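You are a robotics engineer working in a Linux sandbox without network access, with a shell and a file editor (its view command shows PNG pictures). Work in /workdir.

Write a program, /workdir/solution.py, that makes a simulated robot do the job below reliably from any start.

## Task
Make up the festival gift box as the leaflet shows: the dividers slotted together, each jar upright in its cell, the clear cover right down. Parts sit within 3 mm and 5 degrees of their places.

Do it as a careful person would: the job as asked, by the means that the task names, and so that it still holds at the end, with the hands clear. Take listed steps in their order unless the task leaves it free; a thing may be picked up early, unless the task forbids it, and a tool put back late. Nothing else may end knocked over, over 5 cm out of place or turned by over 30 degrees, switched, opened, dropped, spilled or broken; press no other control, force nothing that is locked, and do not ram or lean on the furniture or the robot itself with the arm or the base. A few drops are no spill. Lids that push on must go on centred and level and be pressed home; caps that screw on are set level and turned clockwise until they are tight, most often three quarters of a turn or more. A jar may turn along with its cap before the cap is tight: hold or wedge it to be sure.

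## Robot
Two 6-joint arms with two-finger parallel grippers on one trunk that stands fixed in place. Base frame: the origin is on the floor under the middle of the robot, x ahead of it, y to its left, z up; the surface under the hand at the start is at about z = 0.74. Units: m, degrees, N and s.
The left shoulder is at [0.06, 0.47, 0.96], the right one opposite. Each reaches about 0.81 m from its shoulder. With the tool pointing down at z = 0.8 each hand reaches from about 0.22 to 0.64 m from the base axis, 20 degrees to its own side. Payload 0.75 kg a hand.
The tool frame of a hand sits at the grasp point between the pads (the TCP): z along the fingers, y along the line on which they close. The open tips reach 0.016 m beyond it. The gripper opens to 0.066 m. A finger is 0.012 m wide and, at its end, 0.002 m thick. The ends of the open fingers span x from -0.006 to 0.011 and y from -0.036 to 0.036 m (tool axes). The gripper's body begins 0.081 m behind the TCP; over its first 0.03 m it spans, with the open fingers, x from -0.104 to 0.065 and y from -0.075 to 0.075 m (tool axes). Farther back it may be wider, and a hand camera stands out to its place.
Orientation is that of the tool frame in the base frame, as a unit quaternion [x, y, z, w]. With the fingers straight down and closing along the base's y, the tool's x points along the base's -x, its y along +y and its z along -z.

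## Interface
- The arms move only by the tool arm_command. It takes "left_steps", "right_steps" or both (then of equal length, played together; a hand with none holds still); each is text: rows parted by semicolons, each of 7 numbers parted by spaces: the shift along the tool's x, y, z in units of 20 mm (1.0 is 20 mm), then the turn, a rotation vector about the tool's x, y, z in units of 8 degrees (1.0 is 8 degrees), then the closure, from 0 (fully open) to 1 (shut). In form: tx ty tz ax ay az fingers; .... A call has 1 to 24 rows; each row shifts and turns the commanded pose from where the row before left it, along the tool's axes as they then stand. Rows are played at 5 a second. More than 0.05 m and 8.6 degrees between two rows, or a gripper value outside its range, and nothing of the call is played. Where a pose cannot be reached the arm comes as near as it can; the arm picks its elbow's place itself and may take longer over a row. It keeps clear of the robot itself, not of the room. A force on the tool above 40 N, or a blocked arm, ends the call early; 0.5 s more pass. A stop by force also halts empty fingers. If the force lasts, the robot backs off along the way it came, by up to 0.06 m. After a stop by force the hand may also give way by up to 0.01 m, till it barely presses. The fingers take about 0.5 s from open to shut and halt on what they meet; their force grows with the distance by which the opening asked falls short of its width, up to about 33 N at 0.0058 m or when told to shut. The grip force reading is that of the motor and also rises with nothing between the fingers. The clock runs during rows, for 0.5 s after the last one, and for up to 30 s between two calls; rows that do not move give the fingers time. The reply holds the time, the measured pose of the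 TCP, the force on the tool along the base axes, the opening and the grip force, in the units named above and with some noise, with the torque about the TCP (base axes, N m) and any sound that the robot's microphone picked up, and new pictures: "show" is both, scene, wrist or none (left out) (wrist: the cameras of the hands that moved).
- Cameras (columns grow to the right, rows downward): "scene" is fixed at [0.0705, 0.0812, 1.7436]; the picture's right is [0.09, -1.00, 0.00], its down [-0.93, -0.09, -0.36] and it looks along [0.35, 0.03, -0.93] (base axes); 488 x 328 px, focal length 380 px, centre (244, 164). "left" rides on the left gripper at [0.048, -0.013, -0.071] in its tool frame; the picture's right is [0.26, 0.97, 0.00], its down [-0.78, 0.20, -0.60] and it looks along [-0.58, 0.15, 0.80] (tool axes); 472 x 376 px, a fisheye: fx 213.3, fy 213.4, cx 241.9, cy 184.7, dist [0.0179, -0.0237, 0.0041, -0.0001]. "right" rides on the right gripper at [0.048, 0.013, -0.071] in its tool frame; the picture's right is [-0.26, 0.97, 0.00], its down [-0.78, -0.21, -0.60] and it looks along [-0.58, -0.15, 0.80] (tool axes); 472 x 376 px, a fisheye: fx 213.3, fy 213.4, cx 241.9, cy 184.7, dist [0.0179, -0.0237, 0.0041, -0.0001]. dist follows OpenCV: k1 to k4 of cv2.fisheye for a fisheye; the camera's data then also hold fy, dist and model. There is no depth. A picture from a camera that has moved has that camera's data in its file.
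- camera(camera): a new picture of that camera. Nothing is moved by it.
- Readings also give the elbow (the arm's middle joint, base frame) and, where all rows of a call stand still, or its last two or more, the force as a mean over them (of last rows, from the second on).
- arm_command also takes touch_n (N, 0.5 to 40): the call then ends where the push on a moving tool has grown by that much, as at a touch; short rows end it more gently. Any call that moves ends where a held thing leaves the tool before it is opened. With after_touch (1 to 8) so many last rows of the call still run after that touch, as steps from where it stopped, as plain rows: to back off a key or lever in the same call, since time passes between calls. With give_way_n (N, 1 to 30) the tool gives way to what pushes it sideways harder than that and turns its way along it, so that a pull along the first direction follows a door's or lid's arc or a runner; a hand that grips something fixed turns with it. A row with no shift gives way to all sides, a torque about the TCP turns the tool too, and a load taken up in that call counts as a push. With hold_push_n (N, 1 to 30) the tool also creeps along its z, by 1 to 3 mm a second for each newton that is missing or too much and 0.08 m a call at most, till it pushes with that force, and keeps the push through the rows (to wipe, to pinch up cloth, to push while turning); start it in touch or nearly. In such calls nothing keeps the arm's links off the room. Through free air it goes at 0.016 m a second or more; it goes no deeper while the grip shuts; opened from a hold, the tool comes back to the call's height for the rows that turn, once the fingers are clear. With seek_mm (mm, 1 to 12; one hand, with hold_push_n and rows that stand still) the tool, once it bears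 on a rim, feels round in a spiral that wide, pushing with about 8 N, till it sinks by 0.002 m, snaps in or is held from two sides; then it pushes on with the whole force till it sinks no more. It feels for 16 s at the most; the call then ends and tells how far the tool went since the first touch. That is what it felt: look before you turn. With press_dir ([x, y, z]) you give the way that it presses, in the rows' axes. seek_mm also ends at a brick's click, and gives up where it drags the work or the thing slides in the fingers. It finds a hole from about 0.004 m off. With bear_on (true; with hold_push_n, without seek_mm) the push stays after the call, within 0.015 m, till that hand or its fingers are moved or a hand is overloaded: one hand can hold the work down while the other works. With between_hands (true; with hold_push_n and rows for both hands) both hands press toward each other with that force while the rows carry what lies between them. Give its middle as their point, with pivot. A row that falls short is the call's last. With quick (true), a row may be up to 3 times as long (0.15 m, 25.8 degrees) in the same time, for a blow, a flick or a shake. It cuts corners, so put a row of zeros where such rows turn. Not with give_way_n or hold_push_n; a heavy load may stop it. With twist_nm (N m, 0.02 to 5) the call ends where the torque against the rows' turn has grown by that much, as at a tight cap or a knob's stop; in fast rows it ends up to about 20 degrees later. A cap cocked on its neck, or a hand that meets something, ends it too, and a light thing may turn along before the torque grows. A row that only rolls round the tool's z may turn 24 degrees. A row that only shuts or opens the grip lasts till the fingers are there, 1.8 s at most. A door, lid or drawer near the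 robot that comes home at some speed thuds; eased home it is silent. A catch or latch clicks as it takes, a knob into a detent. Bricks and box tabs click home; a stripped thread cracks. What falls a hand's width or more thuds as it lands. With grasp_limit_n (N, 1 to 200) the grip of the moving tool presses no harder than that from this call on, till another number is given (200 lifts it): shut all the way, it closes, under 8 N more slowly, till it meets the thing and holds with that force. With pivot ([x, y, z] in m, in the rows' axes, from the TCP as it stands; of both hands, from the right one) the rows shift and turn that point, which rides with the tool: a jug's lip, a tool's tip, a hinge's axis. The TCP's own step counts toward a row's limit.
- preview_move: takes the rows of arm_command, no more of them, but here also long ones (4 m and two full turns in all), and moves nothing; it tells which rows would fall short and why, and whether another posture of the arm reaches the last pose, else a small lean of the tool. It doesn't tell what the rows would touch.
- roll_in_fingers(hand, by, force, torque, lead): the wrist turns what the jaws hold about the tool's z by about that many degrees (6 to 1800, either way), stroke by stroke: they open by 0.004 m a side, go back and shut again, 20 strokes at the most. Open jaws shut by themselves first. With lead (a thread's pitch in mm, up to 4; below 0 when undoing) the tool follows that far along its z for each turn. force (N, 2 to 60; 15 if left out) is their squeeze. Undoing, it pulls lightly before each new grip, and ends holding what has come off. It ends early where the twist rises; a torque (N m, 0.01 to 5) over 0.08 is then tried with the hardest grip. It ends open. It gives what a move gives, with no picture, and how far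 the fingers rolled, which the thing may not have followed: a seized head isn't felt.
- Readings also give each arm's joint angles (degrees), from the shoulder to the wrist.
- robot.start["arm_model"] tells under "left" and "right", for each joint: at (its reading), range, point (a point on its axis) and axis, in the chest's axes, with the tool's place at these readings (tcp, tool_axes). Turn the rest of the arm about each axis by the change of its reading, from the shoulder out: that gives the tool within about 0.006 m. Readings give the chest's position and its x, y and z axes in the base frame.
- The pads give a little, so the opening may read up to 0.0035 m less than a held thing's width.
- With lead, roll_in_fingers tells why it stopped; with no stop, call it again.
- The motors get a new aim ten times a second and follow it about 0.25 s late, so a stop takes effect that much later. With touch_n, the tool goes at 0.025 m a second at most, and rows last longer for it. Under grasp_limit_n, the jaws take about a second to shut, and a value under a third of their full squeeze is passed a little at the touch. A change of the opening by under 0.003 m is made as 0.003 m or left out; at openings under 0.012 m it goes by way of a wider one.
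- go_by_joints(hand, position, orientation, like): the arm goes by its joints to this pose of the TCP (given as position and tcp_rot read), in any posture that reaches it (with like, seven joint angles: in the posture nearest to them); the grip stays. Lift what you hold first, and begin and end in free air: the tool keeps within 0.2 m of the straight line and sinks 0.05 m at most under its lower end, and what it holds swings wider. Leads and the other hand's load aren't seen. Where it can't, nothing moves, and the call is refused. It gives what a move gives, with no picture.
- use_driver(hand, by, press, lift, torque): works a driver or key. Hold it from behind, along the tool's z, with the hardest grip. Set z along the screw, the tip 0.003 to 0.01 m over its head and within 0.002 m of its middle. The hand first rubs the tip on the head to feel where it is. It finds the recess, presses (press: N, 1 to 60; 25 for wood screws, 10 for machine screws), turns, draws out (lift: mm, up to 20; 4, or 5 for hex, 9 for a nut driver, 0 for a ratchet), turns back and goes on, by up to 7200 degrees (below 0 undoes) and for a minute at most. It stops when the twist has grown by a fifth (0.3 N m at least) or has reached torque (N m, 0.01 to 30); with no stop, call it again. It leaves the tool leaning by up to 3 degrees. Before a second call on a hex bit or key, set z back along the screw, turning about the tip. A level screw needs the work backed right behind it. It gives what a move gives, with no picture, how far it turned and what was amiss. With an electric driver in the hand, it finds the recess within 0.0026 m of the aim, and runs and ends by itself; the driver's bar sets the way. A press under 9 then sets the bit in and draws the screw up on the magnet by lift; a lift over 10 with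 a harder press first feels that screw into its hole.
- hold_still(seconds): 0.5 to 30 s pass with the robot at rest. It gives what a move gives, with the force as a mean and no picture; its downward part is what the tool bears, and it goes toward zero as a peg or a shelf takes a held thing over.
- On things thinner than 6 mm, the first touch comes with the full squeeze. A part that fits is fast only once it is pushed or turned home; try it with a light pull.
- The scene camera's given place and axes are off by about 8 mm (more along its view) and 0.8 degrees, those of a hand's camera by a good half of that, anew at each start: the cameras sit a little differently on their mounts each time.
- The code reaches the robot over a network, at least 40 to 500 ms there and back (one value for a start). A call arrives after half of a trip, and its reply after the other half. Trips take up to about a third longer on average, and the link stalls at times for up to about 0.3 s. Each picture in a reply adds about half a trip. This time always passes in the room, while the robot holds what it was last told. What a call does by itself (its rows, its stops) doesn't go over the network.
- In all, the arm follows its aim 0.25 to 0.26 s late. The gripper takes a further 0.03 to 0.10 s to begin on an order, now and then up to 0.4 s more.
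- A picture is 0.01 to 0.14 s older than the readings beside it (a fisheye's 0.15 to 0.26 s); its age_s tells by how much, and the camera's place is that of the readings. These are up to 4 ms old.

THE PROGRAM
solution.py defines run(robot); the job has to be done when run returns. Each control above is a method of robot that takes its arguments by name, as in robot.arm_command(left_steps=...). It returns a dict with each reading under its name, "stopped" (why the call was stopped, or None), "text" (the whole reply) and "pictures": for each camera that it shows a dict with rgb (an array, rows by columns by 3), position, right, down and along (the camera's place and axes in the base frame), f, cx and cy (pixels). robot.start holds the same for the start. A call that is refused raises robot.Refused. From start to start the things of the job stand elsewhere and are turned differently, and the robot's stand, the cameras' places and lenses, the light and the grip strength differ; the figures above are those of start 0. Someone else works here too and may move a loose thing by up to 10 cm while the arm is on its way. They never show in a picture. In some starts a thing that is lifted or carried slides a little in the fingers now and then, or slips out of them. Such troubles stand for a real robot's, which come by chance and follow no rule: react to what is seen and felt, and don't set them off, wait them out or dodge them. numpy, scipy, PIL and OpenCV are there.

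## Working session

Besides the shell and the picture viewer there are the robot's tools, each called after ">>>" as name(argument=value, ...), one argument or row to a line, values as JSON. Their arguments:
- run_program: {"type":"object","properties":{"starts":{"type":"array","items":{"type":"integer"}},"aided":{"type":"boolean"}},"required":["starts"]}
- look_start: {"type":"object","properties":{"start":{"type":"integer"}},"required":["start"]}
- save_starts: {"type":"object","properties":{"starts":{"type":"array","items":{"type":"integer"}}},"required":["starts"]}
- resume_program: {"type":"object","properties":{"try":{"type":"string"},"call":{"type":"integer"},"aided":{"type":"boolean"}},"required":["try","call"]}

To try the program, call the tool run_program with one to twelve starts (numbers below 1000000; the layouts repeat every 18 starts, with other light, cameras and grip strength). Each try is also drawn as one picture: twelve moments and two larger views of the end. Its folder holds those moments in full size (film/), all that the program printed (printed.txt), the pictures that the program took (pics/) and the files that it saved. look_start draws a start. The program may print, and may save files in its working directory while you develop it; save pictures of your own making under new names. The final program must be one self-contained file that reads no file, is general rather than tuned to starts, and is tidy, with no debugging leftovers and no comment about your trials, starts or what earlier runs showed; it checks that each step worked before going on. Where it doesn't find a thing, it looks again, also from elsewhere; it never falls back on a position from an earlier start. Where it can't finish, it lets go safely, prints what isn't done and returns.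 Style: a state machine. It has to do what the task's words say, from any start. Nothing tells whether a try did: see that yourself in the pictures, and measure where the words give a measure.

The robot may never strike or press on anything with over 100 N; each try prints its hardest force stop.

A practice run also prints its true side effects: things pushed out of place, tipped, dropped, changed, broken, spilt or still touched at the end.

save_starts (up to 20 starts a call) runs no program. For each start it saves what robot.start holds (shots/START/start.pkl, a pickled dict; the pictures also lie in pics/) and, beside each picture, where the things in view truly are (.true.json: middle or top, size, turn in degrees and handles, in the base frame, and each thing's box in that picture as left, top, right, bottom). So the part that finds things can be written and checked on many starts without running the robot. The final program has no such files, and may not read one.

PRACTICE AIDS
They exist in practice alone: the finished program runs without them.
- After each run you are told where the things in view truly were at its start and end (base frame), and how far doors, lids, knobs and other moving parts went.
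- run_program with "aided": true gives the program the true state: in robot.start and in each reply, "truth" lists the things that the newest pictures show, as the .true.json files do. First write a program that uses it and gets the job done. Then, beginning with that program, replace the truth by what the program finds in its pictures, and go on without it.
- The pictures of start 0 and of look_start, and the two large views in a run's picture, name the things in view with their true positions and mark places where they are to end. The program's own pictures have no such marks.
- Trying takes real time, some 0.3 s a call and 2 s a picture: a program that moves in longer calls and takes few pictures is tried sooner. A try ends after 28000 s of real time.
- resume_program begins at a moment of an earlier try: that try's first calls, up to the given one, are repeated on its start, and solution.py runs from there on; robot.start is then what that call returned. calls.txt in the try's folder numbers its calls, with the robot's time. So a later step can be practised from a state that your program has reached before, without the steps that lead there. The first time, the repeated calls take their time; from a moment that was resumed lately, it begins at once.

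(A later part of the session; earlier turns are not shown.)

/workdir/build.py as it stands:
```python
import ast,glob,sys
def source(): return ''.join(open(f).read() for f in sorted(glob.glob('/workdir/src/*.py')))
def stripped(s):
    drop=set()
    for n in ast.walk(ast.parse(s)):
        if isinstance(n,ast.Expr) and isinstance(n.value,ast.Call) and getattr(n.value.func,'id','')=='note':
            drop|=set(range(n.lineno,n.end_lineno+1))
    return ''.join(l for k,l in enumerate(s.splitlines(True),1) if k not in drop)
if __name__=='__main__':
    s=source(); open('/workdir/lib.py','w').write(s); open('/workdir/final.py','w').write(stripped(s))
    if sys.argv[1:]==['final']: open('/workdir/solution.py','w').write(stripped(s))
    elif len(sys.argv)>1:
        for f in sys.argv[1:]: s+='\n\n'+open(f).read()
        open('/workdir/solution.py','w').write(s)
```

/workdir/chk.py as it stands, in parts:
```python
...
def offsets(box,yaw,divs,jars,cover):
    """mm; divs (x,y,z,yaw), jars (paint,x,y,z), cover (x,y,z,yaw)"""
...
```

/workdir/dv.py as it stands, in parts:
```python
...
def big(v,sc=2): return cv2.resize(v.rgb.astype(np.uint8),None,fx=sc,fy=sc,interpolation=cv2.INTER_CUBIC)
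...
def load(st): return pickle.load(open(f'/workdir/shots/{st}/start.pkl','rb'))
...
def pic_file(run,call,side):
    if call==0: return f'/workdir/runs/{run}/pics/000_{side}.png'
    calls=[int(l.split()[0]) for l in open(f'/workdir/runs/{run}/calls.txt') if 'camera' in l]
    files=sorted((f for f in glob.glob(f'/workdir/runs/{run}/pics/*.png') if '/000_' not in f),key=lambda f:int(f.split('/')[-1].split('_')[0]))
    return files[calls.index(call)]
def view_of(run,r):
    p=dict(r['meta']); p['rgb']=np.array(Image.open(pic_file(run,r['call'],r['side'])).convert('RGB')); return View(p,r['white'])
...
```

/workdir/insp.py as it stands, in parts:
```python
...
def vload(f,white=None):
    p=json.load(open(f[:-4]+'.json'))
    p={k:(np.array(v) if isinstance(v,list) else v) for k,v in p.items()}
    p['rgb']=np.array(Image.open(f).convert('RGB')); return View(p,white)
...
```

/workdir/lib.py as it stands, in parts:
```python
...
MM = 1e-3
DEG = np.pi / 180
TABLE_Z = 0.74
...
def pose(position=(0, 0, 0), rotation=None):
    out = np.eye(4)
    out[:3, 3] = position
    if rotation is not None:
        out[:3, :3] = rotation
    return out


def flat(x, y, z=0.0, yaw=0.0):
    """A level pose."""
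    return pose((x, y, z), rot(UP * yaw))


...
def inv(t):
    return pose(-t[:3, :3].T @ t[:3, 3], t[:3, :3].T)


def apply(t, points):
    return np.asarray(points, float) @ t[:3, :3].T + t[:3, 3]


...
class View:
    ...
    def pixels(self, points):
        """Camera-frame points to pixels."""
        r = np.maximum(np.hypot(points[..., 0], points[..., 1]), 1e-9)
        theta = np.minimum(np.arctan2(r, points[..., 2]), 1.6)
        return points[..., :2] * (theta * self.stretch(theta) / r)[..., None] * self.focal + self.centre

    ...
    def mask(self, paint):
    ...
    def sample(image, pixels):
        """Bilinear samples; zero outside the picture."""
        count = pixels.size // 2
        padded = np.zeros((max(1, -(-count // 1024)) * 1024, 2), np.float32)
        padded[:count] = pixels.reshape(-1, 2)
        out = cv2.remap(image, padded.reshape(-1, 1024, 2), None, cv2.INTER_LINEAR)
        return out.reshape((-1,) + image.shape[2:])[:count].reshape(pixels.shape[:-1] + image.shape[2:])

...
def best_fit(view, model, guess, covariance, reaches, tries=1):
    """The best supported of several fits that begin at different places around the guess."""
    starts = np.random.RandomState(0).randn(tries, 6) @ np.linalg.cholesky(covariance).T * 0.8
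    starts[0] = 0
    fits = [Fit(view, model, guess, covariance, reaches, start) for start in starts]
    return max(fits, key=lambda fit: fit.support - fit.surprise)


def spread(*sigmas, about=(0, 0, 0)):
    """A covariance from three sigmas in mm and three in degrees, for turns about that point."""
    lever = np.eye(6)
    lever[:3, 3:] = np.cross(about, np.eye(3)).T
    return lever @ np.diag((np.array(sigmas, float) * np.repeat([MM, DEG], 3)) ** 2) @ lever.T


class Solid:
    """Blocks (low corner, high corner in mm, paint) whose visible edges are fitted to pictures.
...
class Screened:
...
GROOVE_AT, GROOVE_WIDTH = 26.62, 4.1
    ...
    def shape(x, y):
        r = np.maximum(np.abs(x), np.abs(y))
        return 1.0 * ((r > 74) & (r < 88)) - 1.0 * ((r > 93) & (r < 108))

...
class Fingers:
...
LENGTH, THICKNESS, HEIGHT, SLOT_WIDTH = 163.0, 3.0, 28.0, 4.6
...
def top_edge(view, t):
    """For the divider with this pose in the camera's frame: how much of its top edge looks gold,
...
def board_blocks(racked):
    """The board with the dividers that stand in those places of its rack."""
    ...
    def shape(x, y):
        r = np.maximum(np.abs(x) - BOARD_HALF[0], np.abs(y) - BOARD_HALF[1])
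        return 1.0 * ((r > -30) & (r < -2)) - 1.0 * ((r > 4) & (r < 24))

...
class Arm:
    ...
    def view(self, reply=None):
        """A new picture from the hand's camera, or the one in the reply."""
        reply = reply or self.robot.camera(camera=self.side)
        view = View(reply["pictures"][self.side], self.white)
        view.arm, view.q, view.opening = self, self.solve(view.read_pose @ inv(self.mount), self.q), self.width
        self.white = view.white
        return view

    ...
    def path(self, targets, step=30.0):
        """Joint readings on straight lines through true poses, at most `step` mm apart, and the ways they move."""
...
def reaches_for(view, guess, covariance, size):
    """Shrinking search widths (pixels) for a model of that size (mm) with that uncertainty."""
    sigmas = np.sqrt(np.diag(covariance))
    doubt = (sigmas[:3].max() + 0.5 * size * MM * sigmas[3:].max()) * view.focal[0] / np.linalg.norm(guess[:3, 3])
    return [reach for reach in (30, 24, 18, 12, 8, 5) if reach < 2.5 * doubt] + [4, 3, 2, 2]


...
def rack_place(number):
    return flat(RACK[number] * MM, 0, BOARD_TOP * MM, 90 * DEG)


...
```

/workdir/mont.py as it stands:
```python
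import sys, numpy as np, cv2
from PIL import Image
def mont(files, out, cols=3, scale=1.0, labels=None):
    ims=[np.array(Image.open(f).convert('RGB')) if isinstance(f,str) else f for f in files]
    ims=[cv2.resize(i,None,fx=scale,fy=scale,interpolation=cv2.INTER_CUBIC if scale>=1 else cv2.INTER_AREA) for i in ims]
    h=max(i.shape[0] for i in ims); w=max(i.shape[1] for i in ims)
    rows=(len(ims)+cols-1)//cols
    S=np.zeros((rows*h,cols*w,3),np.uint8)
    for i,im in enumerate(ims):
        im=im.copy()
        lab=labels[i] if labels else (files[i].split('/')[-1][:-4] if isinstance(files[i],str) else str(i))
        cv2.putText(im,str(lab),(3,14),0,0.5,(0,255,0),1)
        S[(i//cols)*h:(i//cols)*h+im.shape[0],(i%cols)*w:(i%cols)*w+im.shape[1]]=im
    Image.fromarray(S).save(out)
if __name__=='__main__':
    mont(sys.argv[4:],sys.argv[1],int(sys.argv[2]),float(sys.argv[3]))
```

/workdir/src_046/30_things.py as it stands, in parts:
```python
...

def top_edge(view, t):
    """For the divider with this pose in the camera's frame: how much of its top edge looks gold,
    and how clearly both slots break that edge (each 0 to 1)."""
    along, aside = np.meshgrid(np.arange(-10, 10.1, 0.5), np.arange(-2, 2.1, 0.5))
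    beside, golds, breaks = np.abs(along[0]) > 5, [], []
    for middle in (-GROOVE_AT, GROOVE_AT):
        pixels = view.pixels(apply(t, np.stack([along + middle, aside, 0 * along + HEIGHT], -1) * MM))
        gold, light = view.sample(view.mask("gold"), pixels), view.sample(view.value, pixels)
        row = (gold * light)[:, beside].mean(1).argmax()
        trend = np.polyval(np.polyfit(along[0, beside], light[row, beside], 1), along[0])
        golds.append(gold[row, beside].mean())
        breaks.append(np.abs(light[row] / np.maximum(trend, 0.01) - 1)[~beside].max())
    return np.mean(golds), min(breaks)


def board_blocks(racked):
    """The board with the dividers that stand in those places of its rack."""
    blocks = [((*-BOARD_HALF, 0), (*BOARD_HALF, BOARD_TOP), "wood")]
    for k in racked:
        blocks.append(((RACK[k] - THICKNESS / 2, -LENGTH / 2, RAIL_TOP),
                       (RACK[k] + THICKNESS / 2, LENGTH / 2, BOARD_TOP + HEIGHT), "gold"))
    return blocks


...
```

```bash
cd /workdir && cp solution.py final_047.py && cp -r src src_047 && cmp solution.py runs/047_start3010/solution.py && cat > end047.py <<'E'
from chk import offsets
N='arargrara'
D={
3010:((354,38),-178,[(353,64,759,-178),(355,11,759,-178),(327,37,759,-88),(380,38,759,-88)],[(409,-12),(353,91),(299,89),(408,39),(355,37),(301,35),(303,-16),(355,-16),(406,92)],(353,37,784,-88)),
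3011:((410,35),9,[(406,62,759,-171),(414,9,759,-171),(383,31,759,-81),(436,40,759,-81)],[(470,-10),(400,88),(348,79),(462,42),(408,35),(356,28),(365,-24),(417,-17),(454,95)],(410,36,784,-171)),
3012:((364,42),6,[(361,69,759,-174),(367,16,759,-174),(338,39,759,-84),(390,45,759,-84)],[(422,-5),(357,96),(305,89),(370,-11),(363,42),(311,36),(316,-16),(416,48),(411,100)],(364,43,784,-84)),
3013:((348,40),-83,[(351,14,759,-173),(344,66,759,-173),(321,37,759,-83),(374,44,759,-83)],[(407,-5),(342,92),(289,86),(401,46),(347,39),(295,33),(302,-18),(354,-13),(393,100)],(348,41,784,97)),
3014:((363,39),7,[(360,66,759,-173),(366,13,759,-173),(337,36,759,-83),(389,43,759,-83)],[(421,-7),(355,92),(303,85),(368,-14),(363,40),(309,32),(316,-20),(414,46),(408,98)],(363,40,784,-83)),
3015:((416,47),-77,[(410,73,759,-167),(422,22,759,-167),(390,42,759,-77),(442,53,759,-77)],[(480,8),(405,99),(354,87),(428,-4),(416,48),(364,37),(376,-16),(468,58),(456,111)],(416,48,784,-77)),
3016:((352,42),-84,[(350,68,759,-174),(355,16,759,-174),(326,39,759,-84),(378,45,759,-84)],[(410,-6),(346,95),(294,89),(358,-10),(352,42),(299,37),(303,-16),(404,48),(399,99)],(352,42,784,96)),
3017:((400,46),-82,[(396,73,759,-172),(403,20,759,-172),(373,43,759,-82),(426,50,759,-82)],[(459,1),(392,99),(339,92),(407,-6),(400,47),(347,39),(355,-13),(451,54),(444,106)],(400,47,784,8)),
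3018:((399,60),-96,[(401,87,759,-6),(396,34,759,174),(372,63,759,-96),(425,58,759,-96)],[(446,3),(404,113),(351,119),(393,7),(399,60),(346,65),(340,14),(451,55),(456,109)],(398,60,784,-6)),
3019:((355,30),-90,[(355,56,759,-180),(355,3,759,-180),(328,29,759,-90),(381,30,759,-90)],[(407,-24),(354,83),(301,82),(355,-24),(354,30),(301,29),(302,-24),(408,29),(408,82)],(355,30,784,-90)),
}
for k,(b,y,d,j,c) in D.items(): print(k,offsets(b,y,d,[(n,*p,771) for n,p in zip(N,j)],c))
E
python3 end047.py; python3 - <<'E'
from dv import *
ims=[np.array(Image.open(f'/workdir/runs/047_start{s}/film.png').convert('RGB'))[400:600,960:1280] for s in range(3010,3020)]
mont(ims,'/workdir/v/b.png',5,1.2,[str(s) for s in range(3010,3020)])
E
```

```text
3010 div 4 max 1.0 | jars 9 max 1.4 mean 1.1 | cover 1.4 | angle 0
3011 div 4 max 0.9 | jars 9 max 2.1 mean 1.5 | cover 1.0 | angle 0
3012 div 4 max 0.7 | jars 9 max 1.9 mean 0.8 | cover 1.0 | angle 0
3013 div 4 max 0.8 | jars 9 max 1.5 mean 0.9 | cover 1.0 | angle 0
3014 div 4 max 0.8 | jars 9 max 1.7 mean 1.3 | cover 1.0 | angle 0
3015 div 4 max 1.0 | jars 9 max 2.0 mean 1.0 | cover 1.0 | angle 0
3016 div 4 max 0.8 | jars 9 max 1.8 mean 0.8 | cover 0.0 | angle 0
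3017 div 4 max 1.0 | jars 9 max 1.6 mean 1.0 | cover 1.0 | angle 0
3018 div 4 max 1.0 | jars 9 max 2.2 mean 1.0 | cover 1.0 | angle 0
3019 div 4 max 1.1 | jars 9 max 1.4 mean 1.1 | cover 0.0 | angle 0
```

View /workdir/v/b.png

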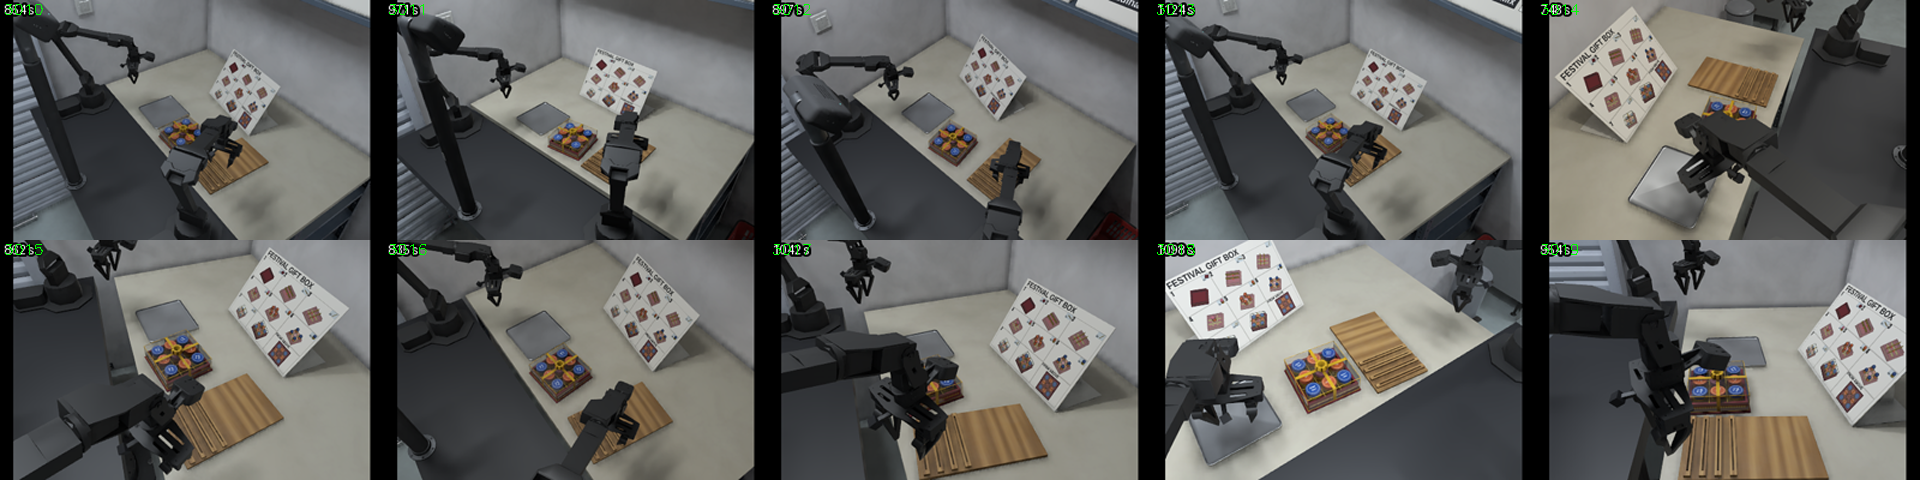

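View /workdir/runs/047_start3013/film.png

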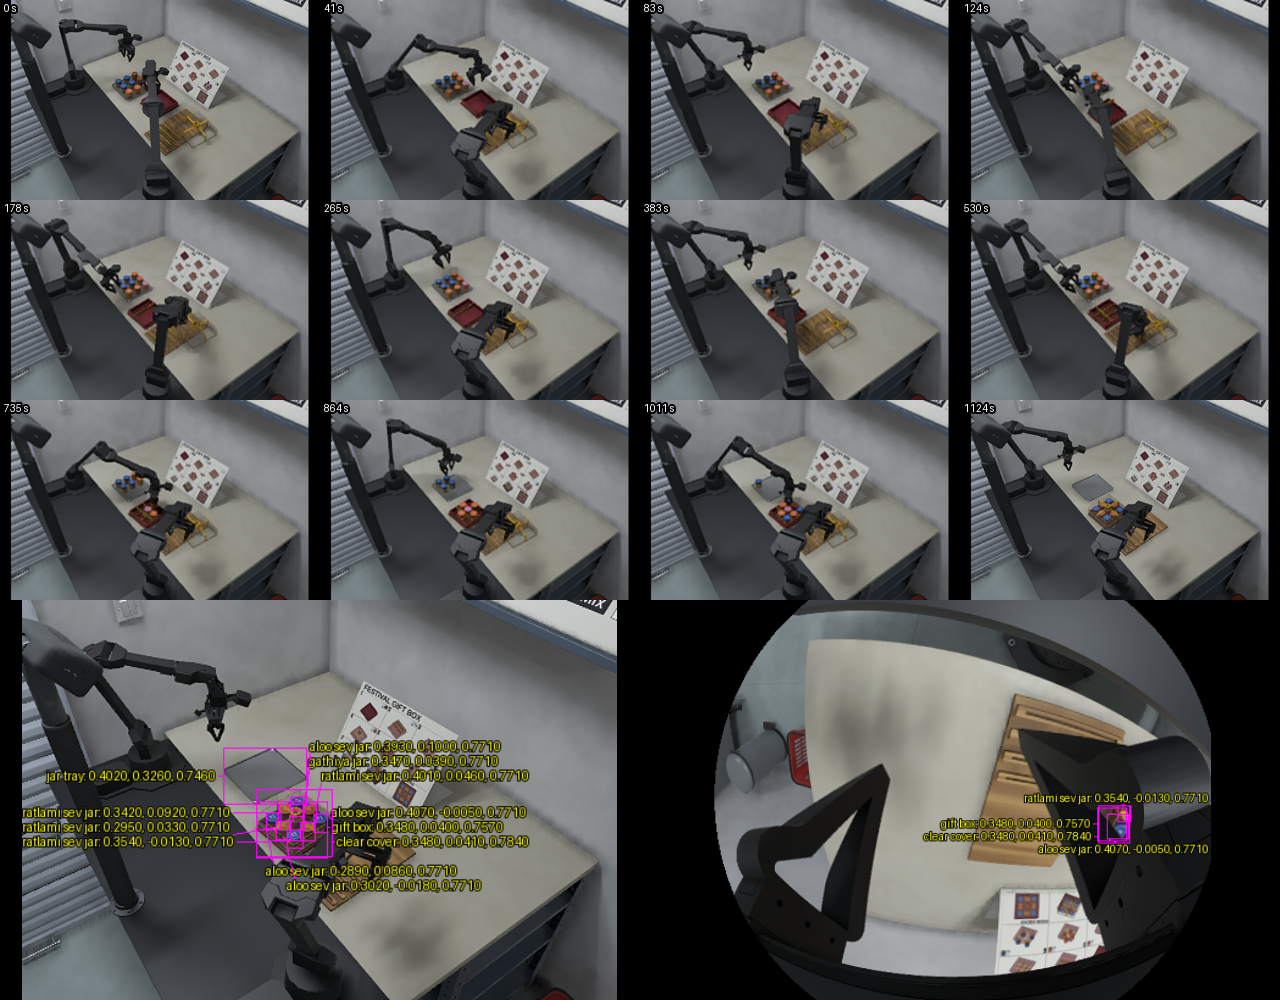

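```bash
cd /workdir && python3 - <<'E'
from dv import *
run='047_start3013'
fs=sorted(glob.glob(f'runs/{run}/pics/*.png'),key=lambda f:int(f.split('/')[-1].split('_')[0]))
fs=[f for f in fs if 30<int(f.split('/')[-1].split('_')[0])<260 and 'right' in f]
print(len(fs)); mont(fs[:54],'v/a.png',9,0.42)
run='047_start3015'
fs=sorted(glob.glob(f'runs/{run}/pics/*.png'),key=lambda f:int(f.split('/')[-1].split('_')[0]))
print([l for l in open(f'runs/{run}/calls.txt') if 'stop' in l][:3])
print(' '.join(f.split('/')[-1][:-4].replace('_left','l').replace('_right','r') for f in fs))
E
```

```text
46
[]
000_scene 000l 000r 003r 007r 009r 012l 018l 021l 023l 026l 029l 038l 043r 046r 049r 057l 059l 060r 066l 067r 074l 075r 084l 085r 090l 091r 093l 094r 096l 097r 100l 101r 104l 108r 110r 113r 120l 122l 123r 127l 128r 131l 132r 136l 137r 139l 140r 142l 143r 146l 147r 149l 150r 153l 157r 159r 164r 170l 173l 174r 176l 177r 181l 182r 186l 187r 192l 193r 196l 197r 199l 200r 202l 203r 205l 206r 209l 212r 214r 217r 223l 225l 226r 228l 229r 236l 237r 240l 241r 243l 244r 246l 247r 249l 250r 254l 258l 260l 264l 268l 274l 277l 281l 284l 287l 289l 292l 294l 298l 302l 304l 308l 311l 314l 316l 318l 320l 325l 329l 331l 334l 338l 342l 344l 346l 348l 353l 357l 359l 365l 368l 371l 373l 376l 380l 386l 388l 392l 396l 398l 400l 403l 407l 411l 414l 417l 420l 422l 424l 427l 435l 437l 439l 441l 443l 445l 447l 452l 457l 461l 463l 466l 469l 472l 476l 478l 482l 486l 488l 492l 495l 498l 500l 502l 506l 509l 511l 514l 517l 519l 521l 526r 528r 534r 538r 544r 546r 549r 551r 554r
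```

View /workdir/v/a.png

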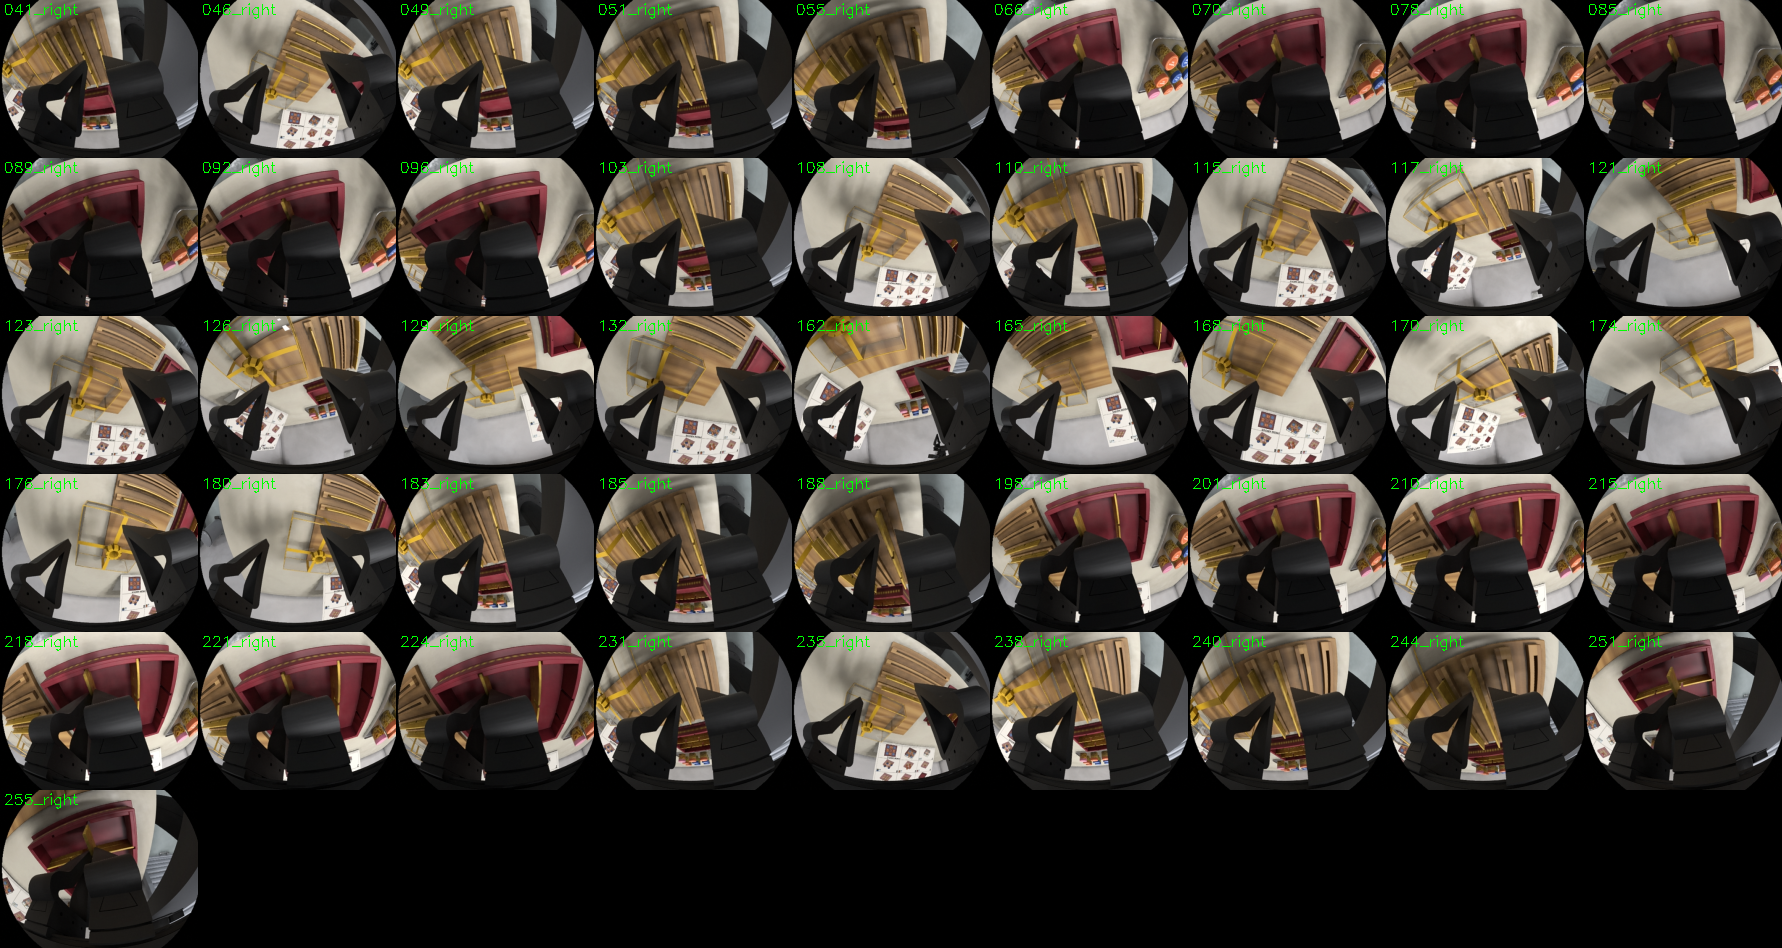

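```bash
cd /workdir && cat > edge1.py <<'E'
from insp import *
def board_fit(v,board,racked):
    m=Solid(board_blocks(racked)); g=inv(v.read_pose)@board; cov=spread(12,12,10,3,3,3)
    f=best_fit(v,m,g,cov,reaches_for(v,g,cov,100),10)
    return f
def strip(v,t,sc=8):
    along,aside=np.meshgrid(np.arange(-45,45.1,0.5),np.arange(-6,6.1,0.5))
    px=v.pixels(apply(t,np.stack([along,aside,0*along+HEIGHT],-1)*MM))
    return cv2.resize(v.sample(v.rgb,px).astype(np.uint8),None,fx=sc,fy=sc,interpolation=cv2.INTER_CUBIC)
if __name__=='__main__':
    yaw=4*DEG; board=flat(0.263+0.15*np.cos(yaw),-0.179+0.15*np.sin(yaw),TABLE_Z,yaw); ims=[]; big_=[]
    for n,k,r in (('041',0,range(4)),('049',1,range(4)),('103',2,(0,2,3)),('110',3,(0,2,3)),('183',0,(0,2,3))):
        v=vload(f'runs/047_start3013/pics/{n}_right.png'); f=board_fit(v,board,r); t=f.pose@rack_place(k)
        print(n,'share %.2f'%f.share,top_edge(v,t)); ims.append(strip(v,t,6))
        if k==0: big_.append(big(v,2)[:500,200:740])
    A=np.vstack(ims); B=np.hstack(big_); W=max(A.shape[1],B.shape[1])
    Image.fromarray(np.vstack([np.pad(x,((0,0),(0,W-x.shape[1]),(0,0))) for x in (A,B)])).save('v/a.png')
E
python3 edge1.py; grep -h " edge " runs/0[2-4]*/log.txt | awk '{print $4,$5}' | python3 -c "
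import sys,numpy as np
a=np.array([l.split() for l in sys.stdin],float); print(len(a)); b=a[a[:,0]>0.3,1]
print(np.histogram(b,[0,.05,.1,.15,.2,.25,.3,.35,.4,.5,.6,.8,5])); print(np.histogram(a[:,0],[0,.1,.2,.3,.4,.5,.7,1.01]))"
```

```text
041 share 0.72 (np.float32(0.55360836), np.float64(0.14083254714697746))
049 share 0.65 (np.float32(0.9176812), np.float64(0.4520948945163247))
103 share 0.60 (np.float32(0.8643086), np.float64(0.035592355922230645))
110 share 0.54 (np.float32(0.796288), np.float64(0.021103313343315833))
183 share 0.71 (np.float32(0.41880438), np.float64(0.31494049887030884))
546
(array([251,  16,   0,   0,   0,   0,  11,  25, 126,  98,  15,   0]), array([0.  , 0.05, 0.1 , 0.15, 0.2 , 0.25, 0.3 , 0.35, 0.4 , 0.5 , 0.6 ,
       0.8 , 5.  ]))
(array([  3,   0,   1,   0,   1,   1, 540]), array([0.  , 0.1 , 0.2 , 0.3 , 0.4 , 0.5 , 0.7 , 1.01]))
```

View /workdir/v/a.png

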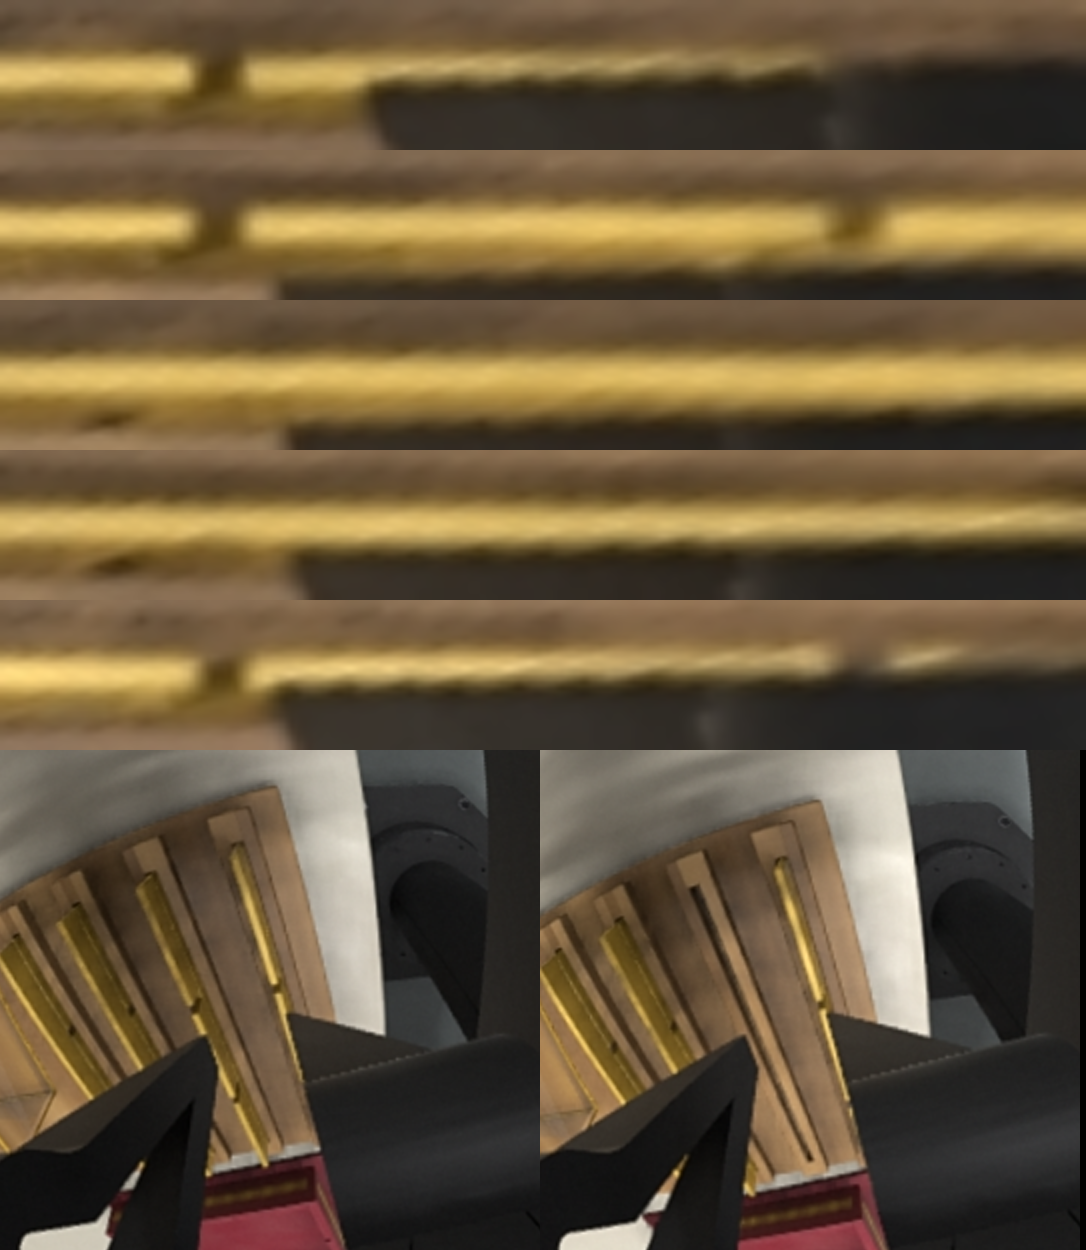

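```bash
cd /workdir && cat > edge2.py <<'E'
from edge1 import *
import os
def per_slot(view,t):
    along, aside = np.meshgrid(np.arange(-10, 10.1, 0.5), np.arange(-2, 2.1, 0.5))
    beside=np.abs(along[0])>5; out=[]
    for middle in (-GROOVE_AT, GROOVE_AT):
        pixels = view.pixels(apply(t, np.stack([along + middle, aside, 0 * along + HEIGHT], -1) * MM))
        gold, light = view.sample(view.mask("gold"), pixels), view.sample(view.value, pixels)
        row = (gold * light)[:, beside].mean(1).argmax()
        trend = np.polyval(np.polyfit(along[0, beside], light[row, beside], 1), along[0])
        out.append((pixels[...,1].mean(),view.sample(view.open,pixels).mean(),gold[row, beside].mean(),np.abs(light[row] / np.maximum(trend, 0.01) - 1)[~beside].max()))
    return np.array(sorted(out))[:,1:].ravel()
rows=[]
for run in sorted(glob.glob('runs/0[2-4]*')):
    if not os.path.exists(run+'/rec.pkl') or not os.path.exists(run+'/log.txt'): continue
    E=[l.split() for l in open(run+'/log.txt') if ' edge ' in l]
    if not E: continue
    name=os.path.basename(run); R=rec(name)
    for e in E:
        rs=[r for r in R if r['call']==int(e[0]) and r['kind']=='measure' and r['model']=='Solid:wood']
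        if not rs: continue
        r=max(rs,key=lambda r:r['share'])
        try: v=view_of(name,r)
        except Exception: continue
        ts=[r['pose']@rack_place(k) for k in range(4)]
        k=np.argmin([abs(apply(r['lens']@t,(0,0,HEIGHT*MM))[1]) for t in ts])
        rows.append((name,int(e[0]),k,float(e[3]),float(e[4]),*per_slot(v,ts[k])))
pickle.dump(rows,open('edge2.pkl','wb'))
a=np.array([r[2:] for r in rows]); print(len(a))
up=a[:,0]<2; ok=a[:,1]>0.3
for n,c in (('near open',3),('near gold',4),('near break',5),('far open',6),('far gold',7),('far break',8)):
    print(n,'up',np.percentile(a[up&ok,c],[0,1,5,50,95,99,100]),'down',np.percentile(a[~up&ok,c],[0,1,5,50,95,99,100]))
for r in rows:
    if r[3]<0.7 or r[8]<0.97: print(r[:3],np.array(r[3:]))
E
python3 edge2.py
```

```text
546
near open up [1. 1. 1. 1. 1. 1. 1.] down [1. 1. 1. 1. 1. 1. 1.]
near gold up [0.45 0.72 0.83 0.95 1.   1.   1.  ] down [0.51 0.75 0.83 0.95 1.   1.   1.  ]
near break up [0.01 0.34 0.45 0.58 0.69 0.74 0.77] down [0.01 0.01 0.01 0.03 0.07 0.08 0.11]
far open up [0.92 1.   1.   1.   1.   1.   1.  ] down [1. 1. 1. 1. 1. 1. 1.]
far gold up [0.39 0.73 0.86 0.98 1.   1.   1.  ] down [0.75 0.79 0.86 0.97 1.   1.   1.  ]
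far break up [0.02 0.32 0.35 0.49 0.61 0.66 0.69] down [0.   0.01 0.02 0.03 0.06 0.07 0.08]
('028_start14', 120, np.int64(0)) [0.   0.03 1.   0.   0.03 1.   0.   0.03]
('035_start1004', 35, np.int64(0)) [0.42 0.53 1.   0.45 0.59 1.   0.39 0.53]
('040_start2021', 151, np.int64(0)) [0.   0.01 1.   0.   0.01 1.   0.   0.01]
('040_start2042', 131, np.int64(0)) [0.21 0.06 1.   0.17 0.07 1.   0.24 0.06]
('040_start2045', 149, np.int64(0)) [0.08 0.04 1.   0.05 0.06 1.   0.11 0.04]
('042_start2015', 32, np.int64(0)) [0.86 0.37 1.   1.   0.62 0.92 0.72 0.37]
('044_start9', 222, np.int64(3)) [0.67 0.03 1.   0.51 0.03 1.   0.83 0.05]
```

```bash
cd /workdir && python3 - <<'E'
p='src/30_things.py'
s=open(p).read()
a=s.index('def top_edge'); b=s.index('def board_blocks')
s=s[:a]+'''def top_edge(view, t):
    """For the divider with this pose in the camera's frame: how much of its top edge looks gold, and how clearly
    the slots break that edge (each 0 to 1). A slot behind a finger does not count."""
    along, aside = np.meshgrid(np.arange(-10, 10.1, 0.5), np.arange(-2, 2.1, 0.5))
    beside, slots = np.abs(along[0]) > 5, []
    for middle in (-GROOVE_AT, GROOVE_AT):
        pixels = view.pixels(apply(t, np.stack([along + middle, aside, 0 * along + HEIGHT], -1) * MM))
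        gold, light = view.sample(view.mask("gold"), pixels), view.sample(view.value, pixels)
        row = (gold * light)[:, beside].mean(1).argmax()
        trend = np.polyval(np.polyfit(along[0, beside], light[row, beside], 1), along[0])
        slots.append((view.sample(view.open, pixels).mean(), gold[row, beside].mean(),
                      np.abs(light[row] / np.maximum(trend, 0.01) - 1)[~beside].max()))
    shown, golds, breaks = np.transpose(slots)
    clear = shown > shown.max() - 0.02
    return golds[clear].mean(), breaks[clear].min()


'''+s[b:]
open(p,'w').write(s)
E
python3 build.py && python3 edge1.py && python3 - <<'E'
import pickle,numpy as np
np.set_printoptions(suppress=True,precision=2)
rows=pickle.load(open('/workdir/edge2.pkl','rb')); bad=0
for r in rows:
    s=np.array(r[5:]).reshape(2,3); c=s[:,0]>s[:,0].max()-0.02
    new=(s[c,1].mean()>0.3,s[c,2].min()>0.25); old=(r[3]>0.3,r[4]>0.25)
    if new!=old: bad+=1; print('differs',r[:3],np.array(r[3:]))
    if r[2]<2 and r[3]>0.3 and r[7]<0.3: print('low',r[:3],np.array(r[3:]))
print(bad,'of',len(rows))
E
python3 - <<'E'
from dv import *
run='047_start3015'
ims=[f'runs/{run}/pics/{n}_left.png' for n in (281,284,287,289,292,294,298,302,304,308,311,314,316,318,320,325,329,331,334,338,342,344,346,348,353,357,359,365,368,371,373,376,380,386,388,392,396,398,400,403,407,411,414,417,420,422,424,427,435,437,439,441,443,445)]
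mont(ims,'v/a.png',9,0.42)
E
```

```text
041 share 0.72 (np.float64(0.9061702489852905), np.float64(0.5494882554602495))
049 share 0.65 (np.float64(0.9176812171936035), np.float64(0.4520948945163247))
103 share 0.60 (np.float64(0.8643085658550262), np.float64(0.035592355922230645))
110 share 0.54 (np.float64(0.7962879836559296), np.float64(0.021103313343315833))
183 share 0.71 (np.float64(0.7096582651138306), np.float64(0.3943178750959163))
low ('028_start14', 110, np.int64(1)) [1.   0.01 1.   0.99 0.01 1.   1.   0.02]
low ('028_start14', 126, np.int64(1)) [1.   0.03 1.   0.99 0.03 1.   1.   0.03]
0 of 546
```

View /workdir/v/a.png

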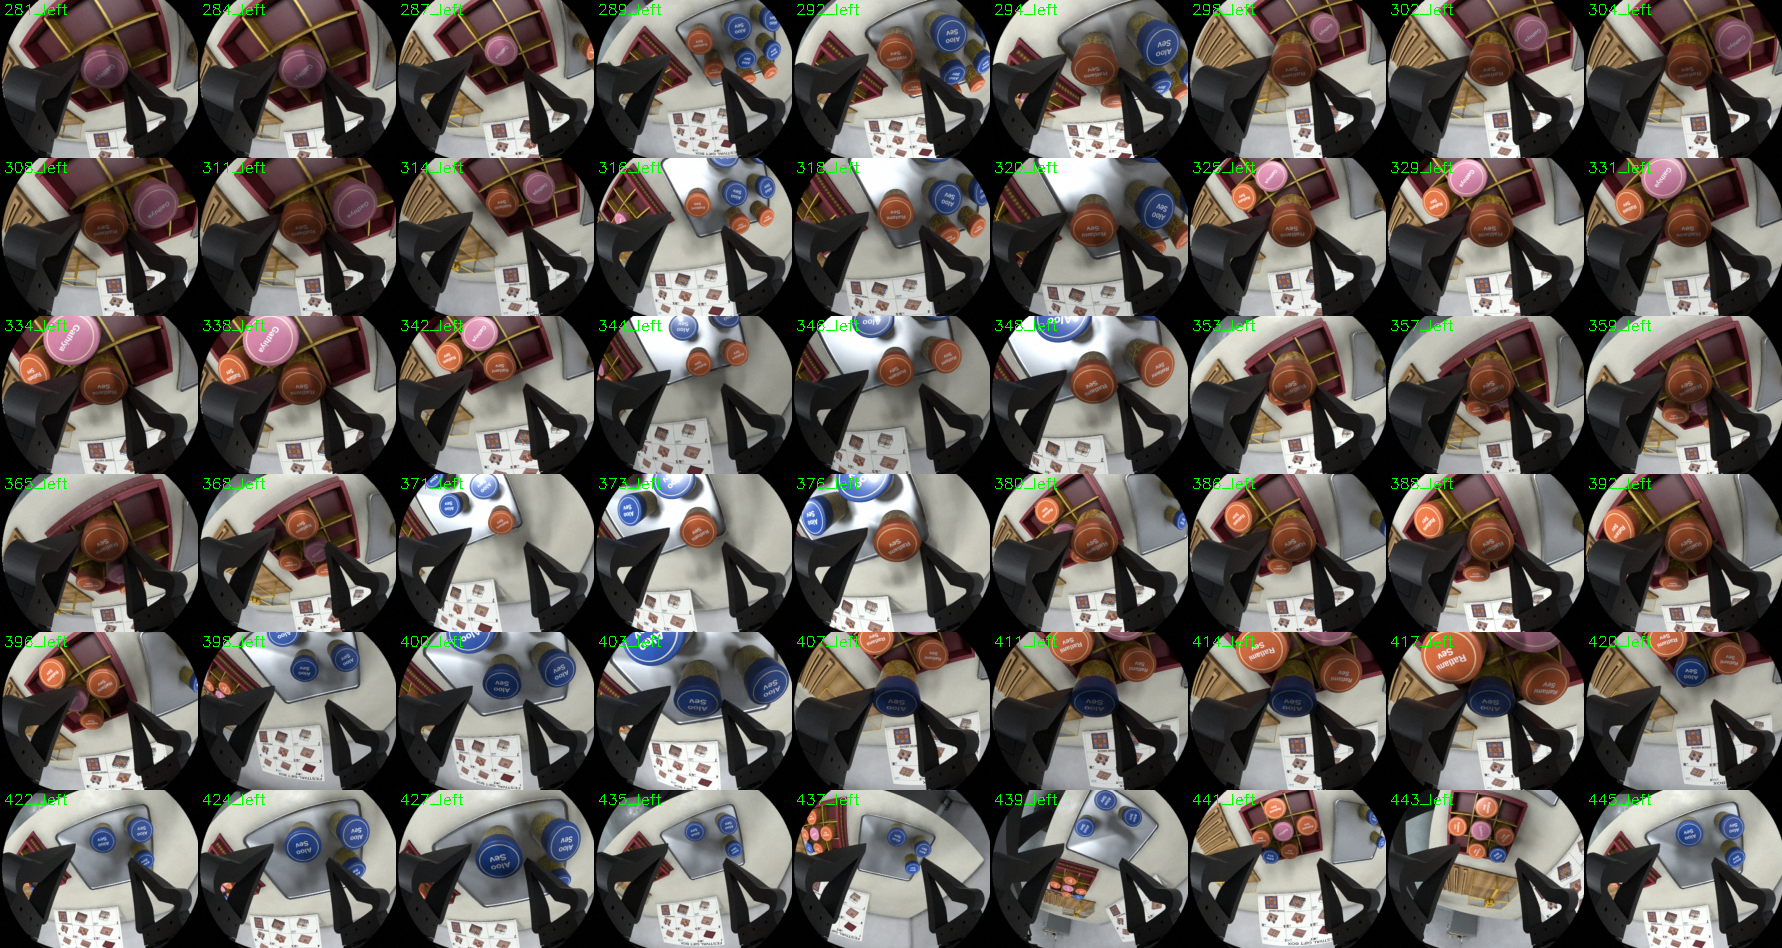

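```bash
cd /workdir && python3 - <<'E'
from dv import *
run='047_start3019'
fs=sorted(glob.glob(f'runs/{run}/pics/*.png'),key=lambda f:int(f.split('/')[-1].split('_')[0]))
print(len(fs)); mont(fs[-132:],'v/a.png',12,0.32)
E
```

```text
216
```

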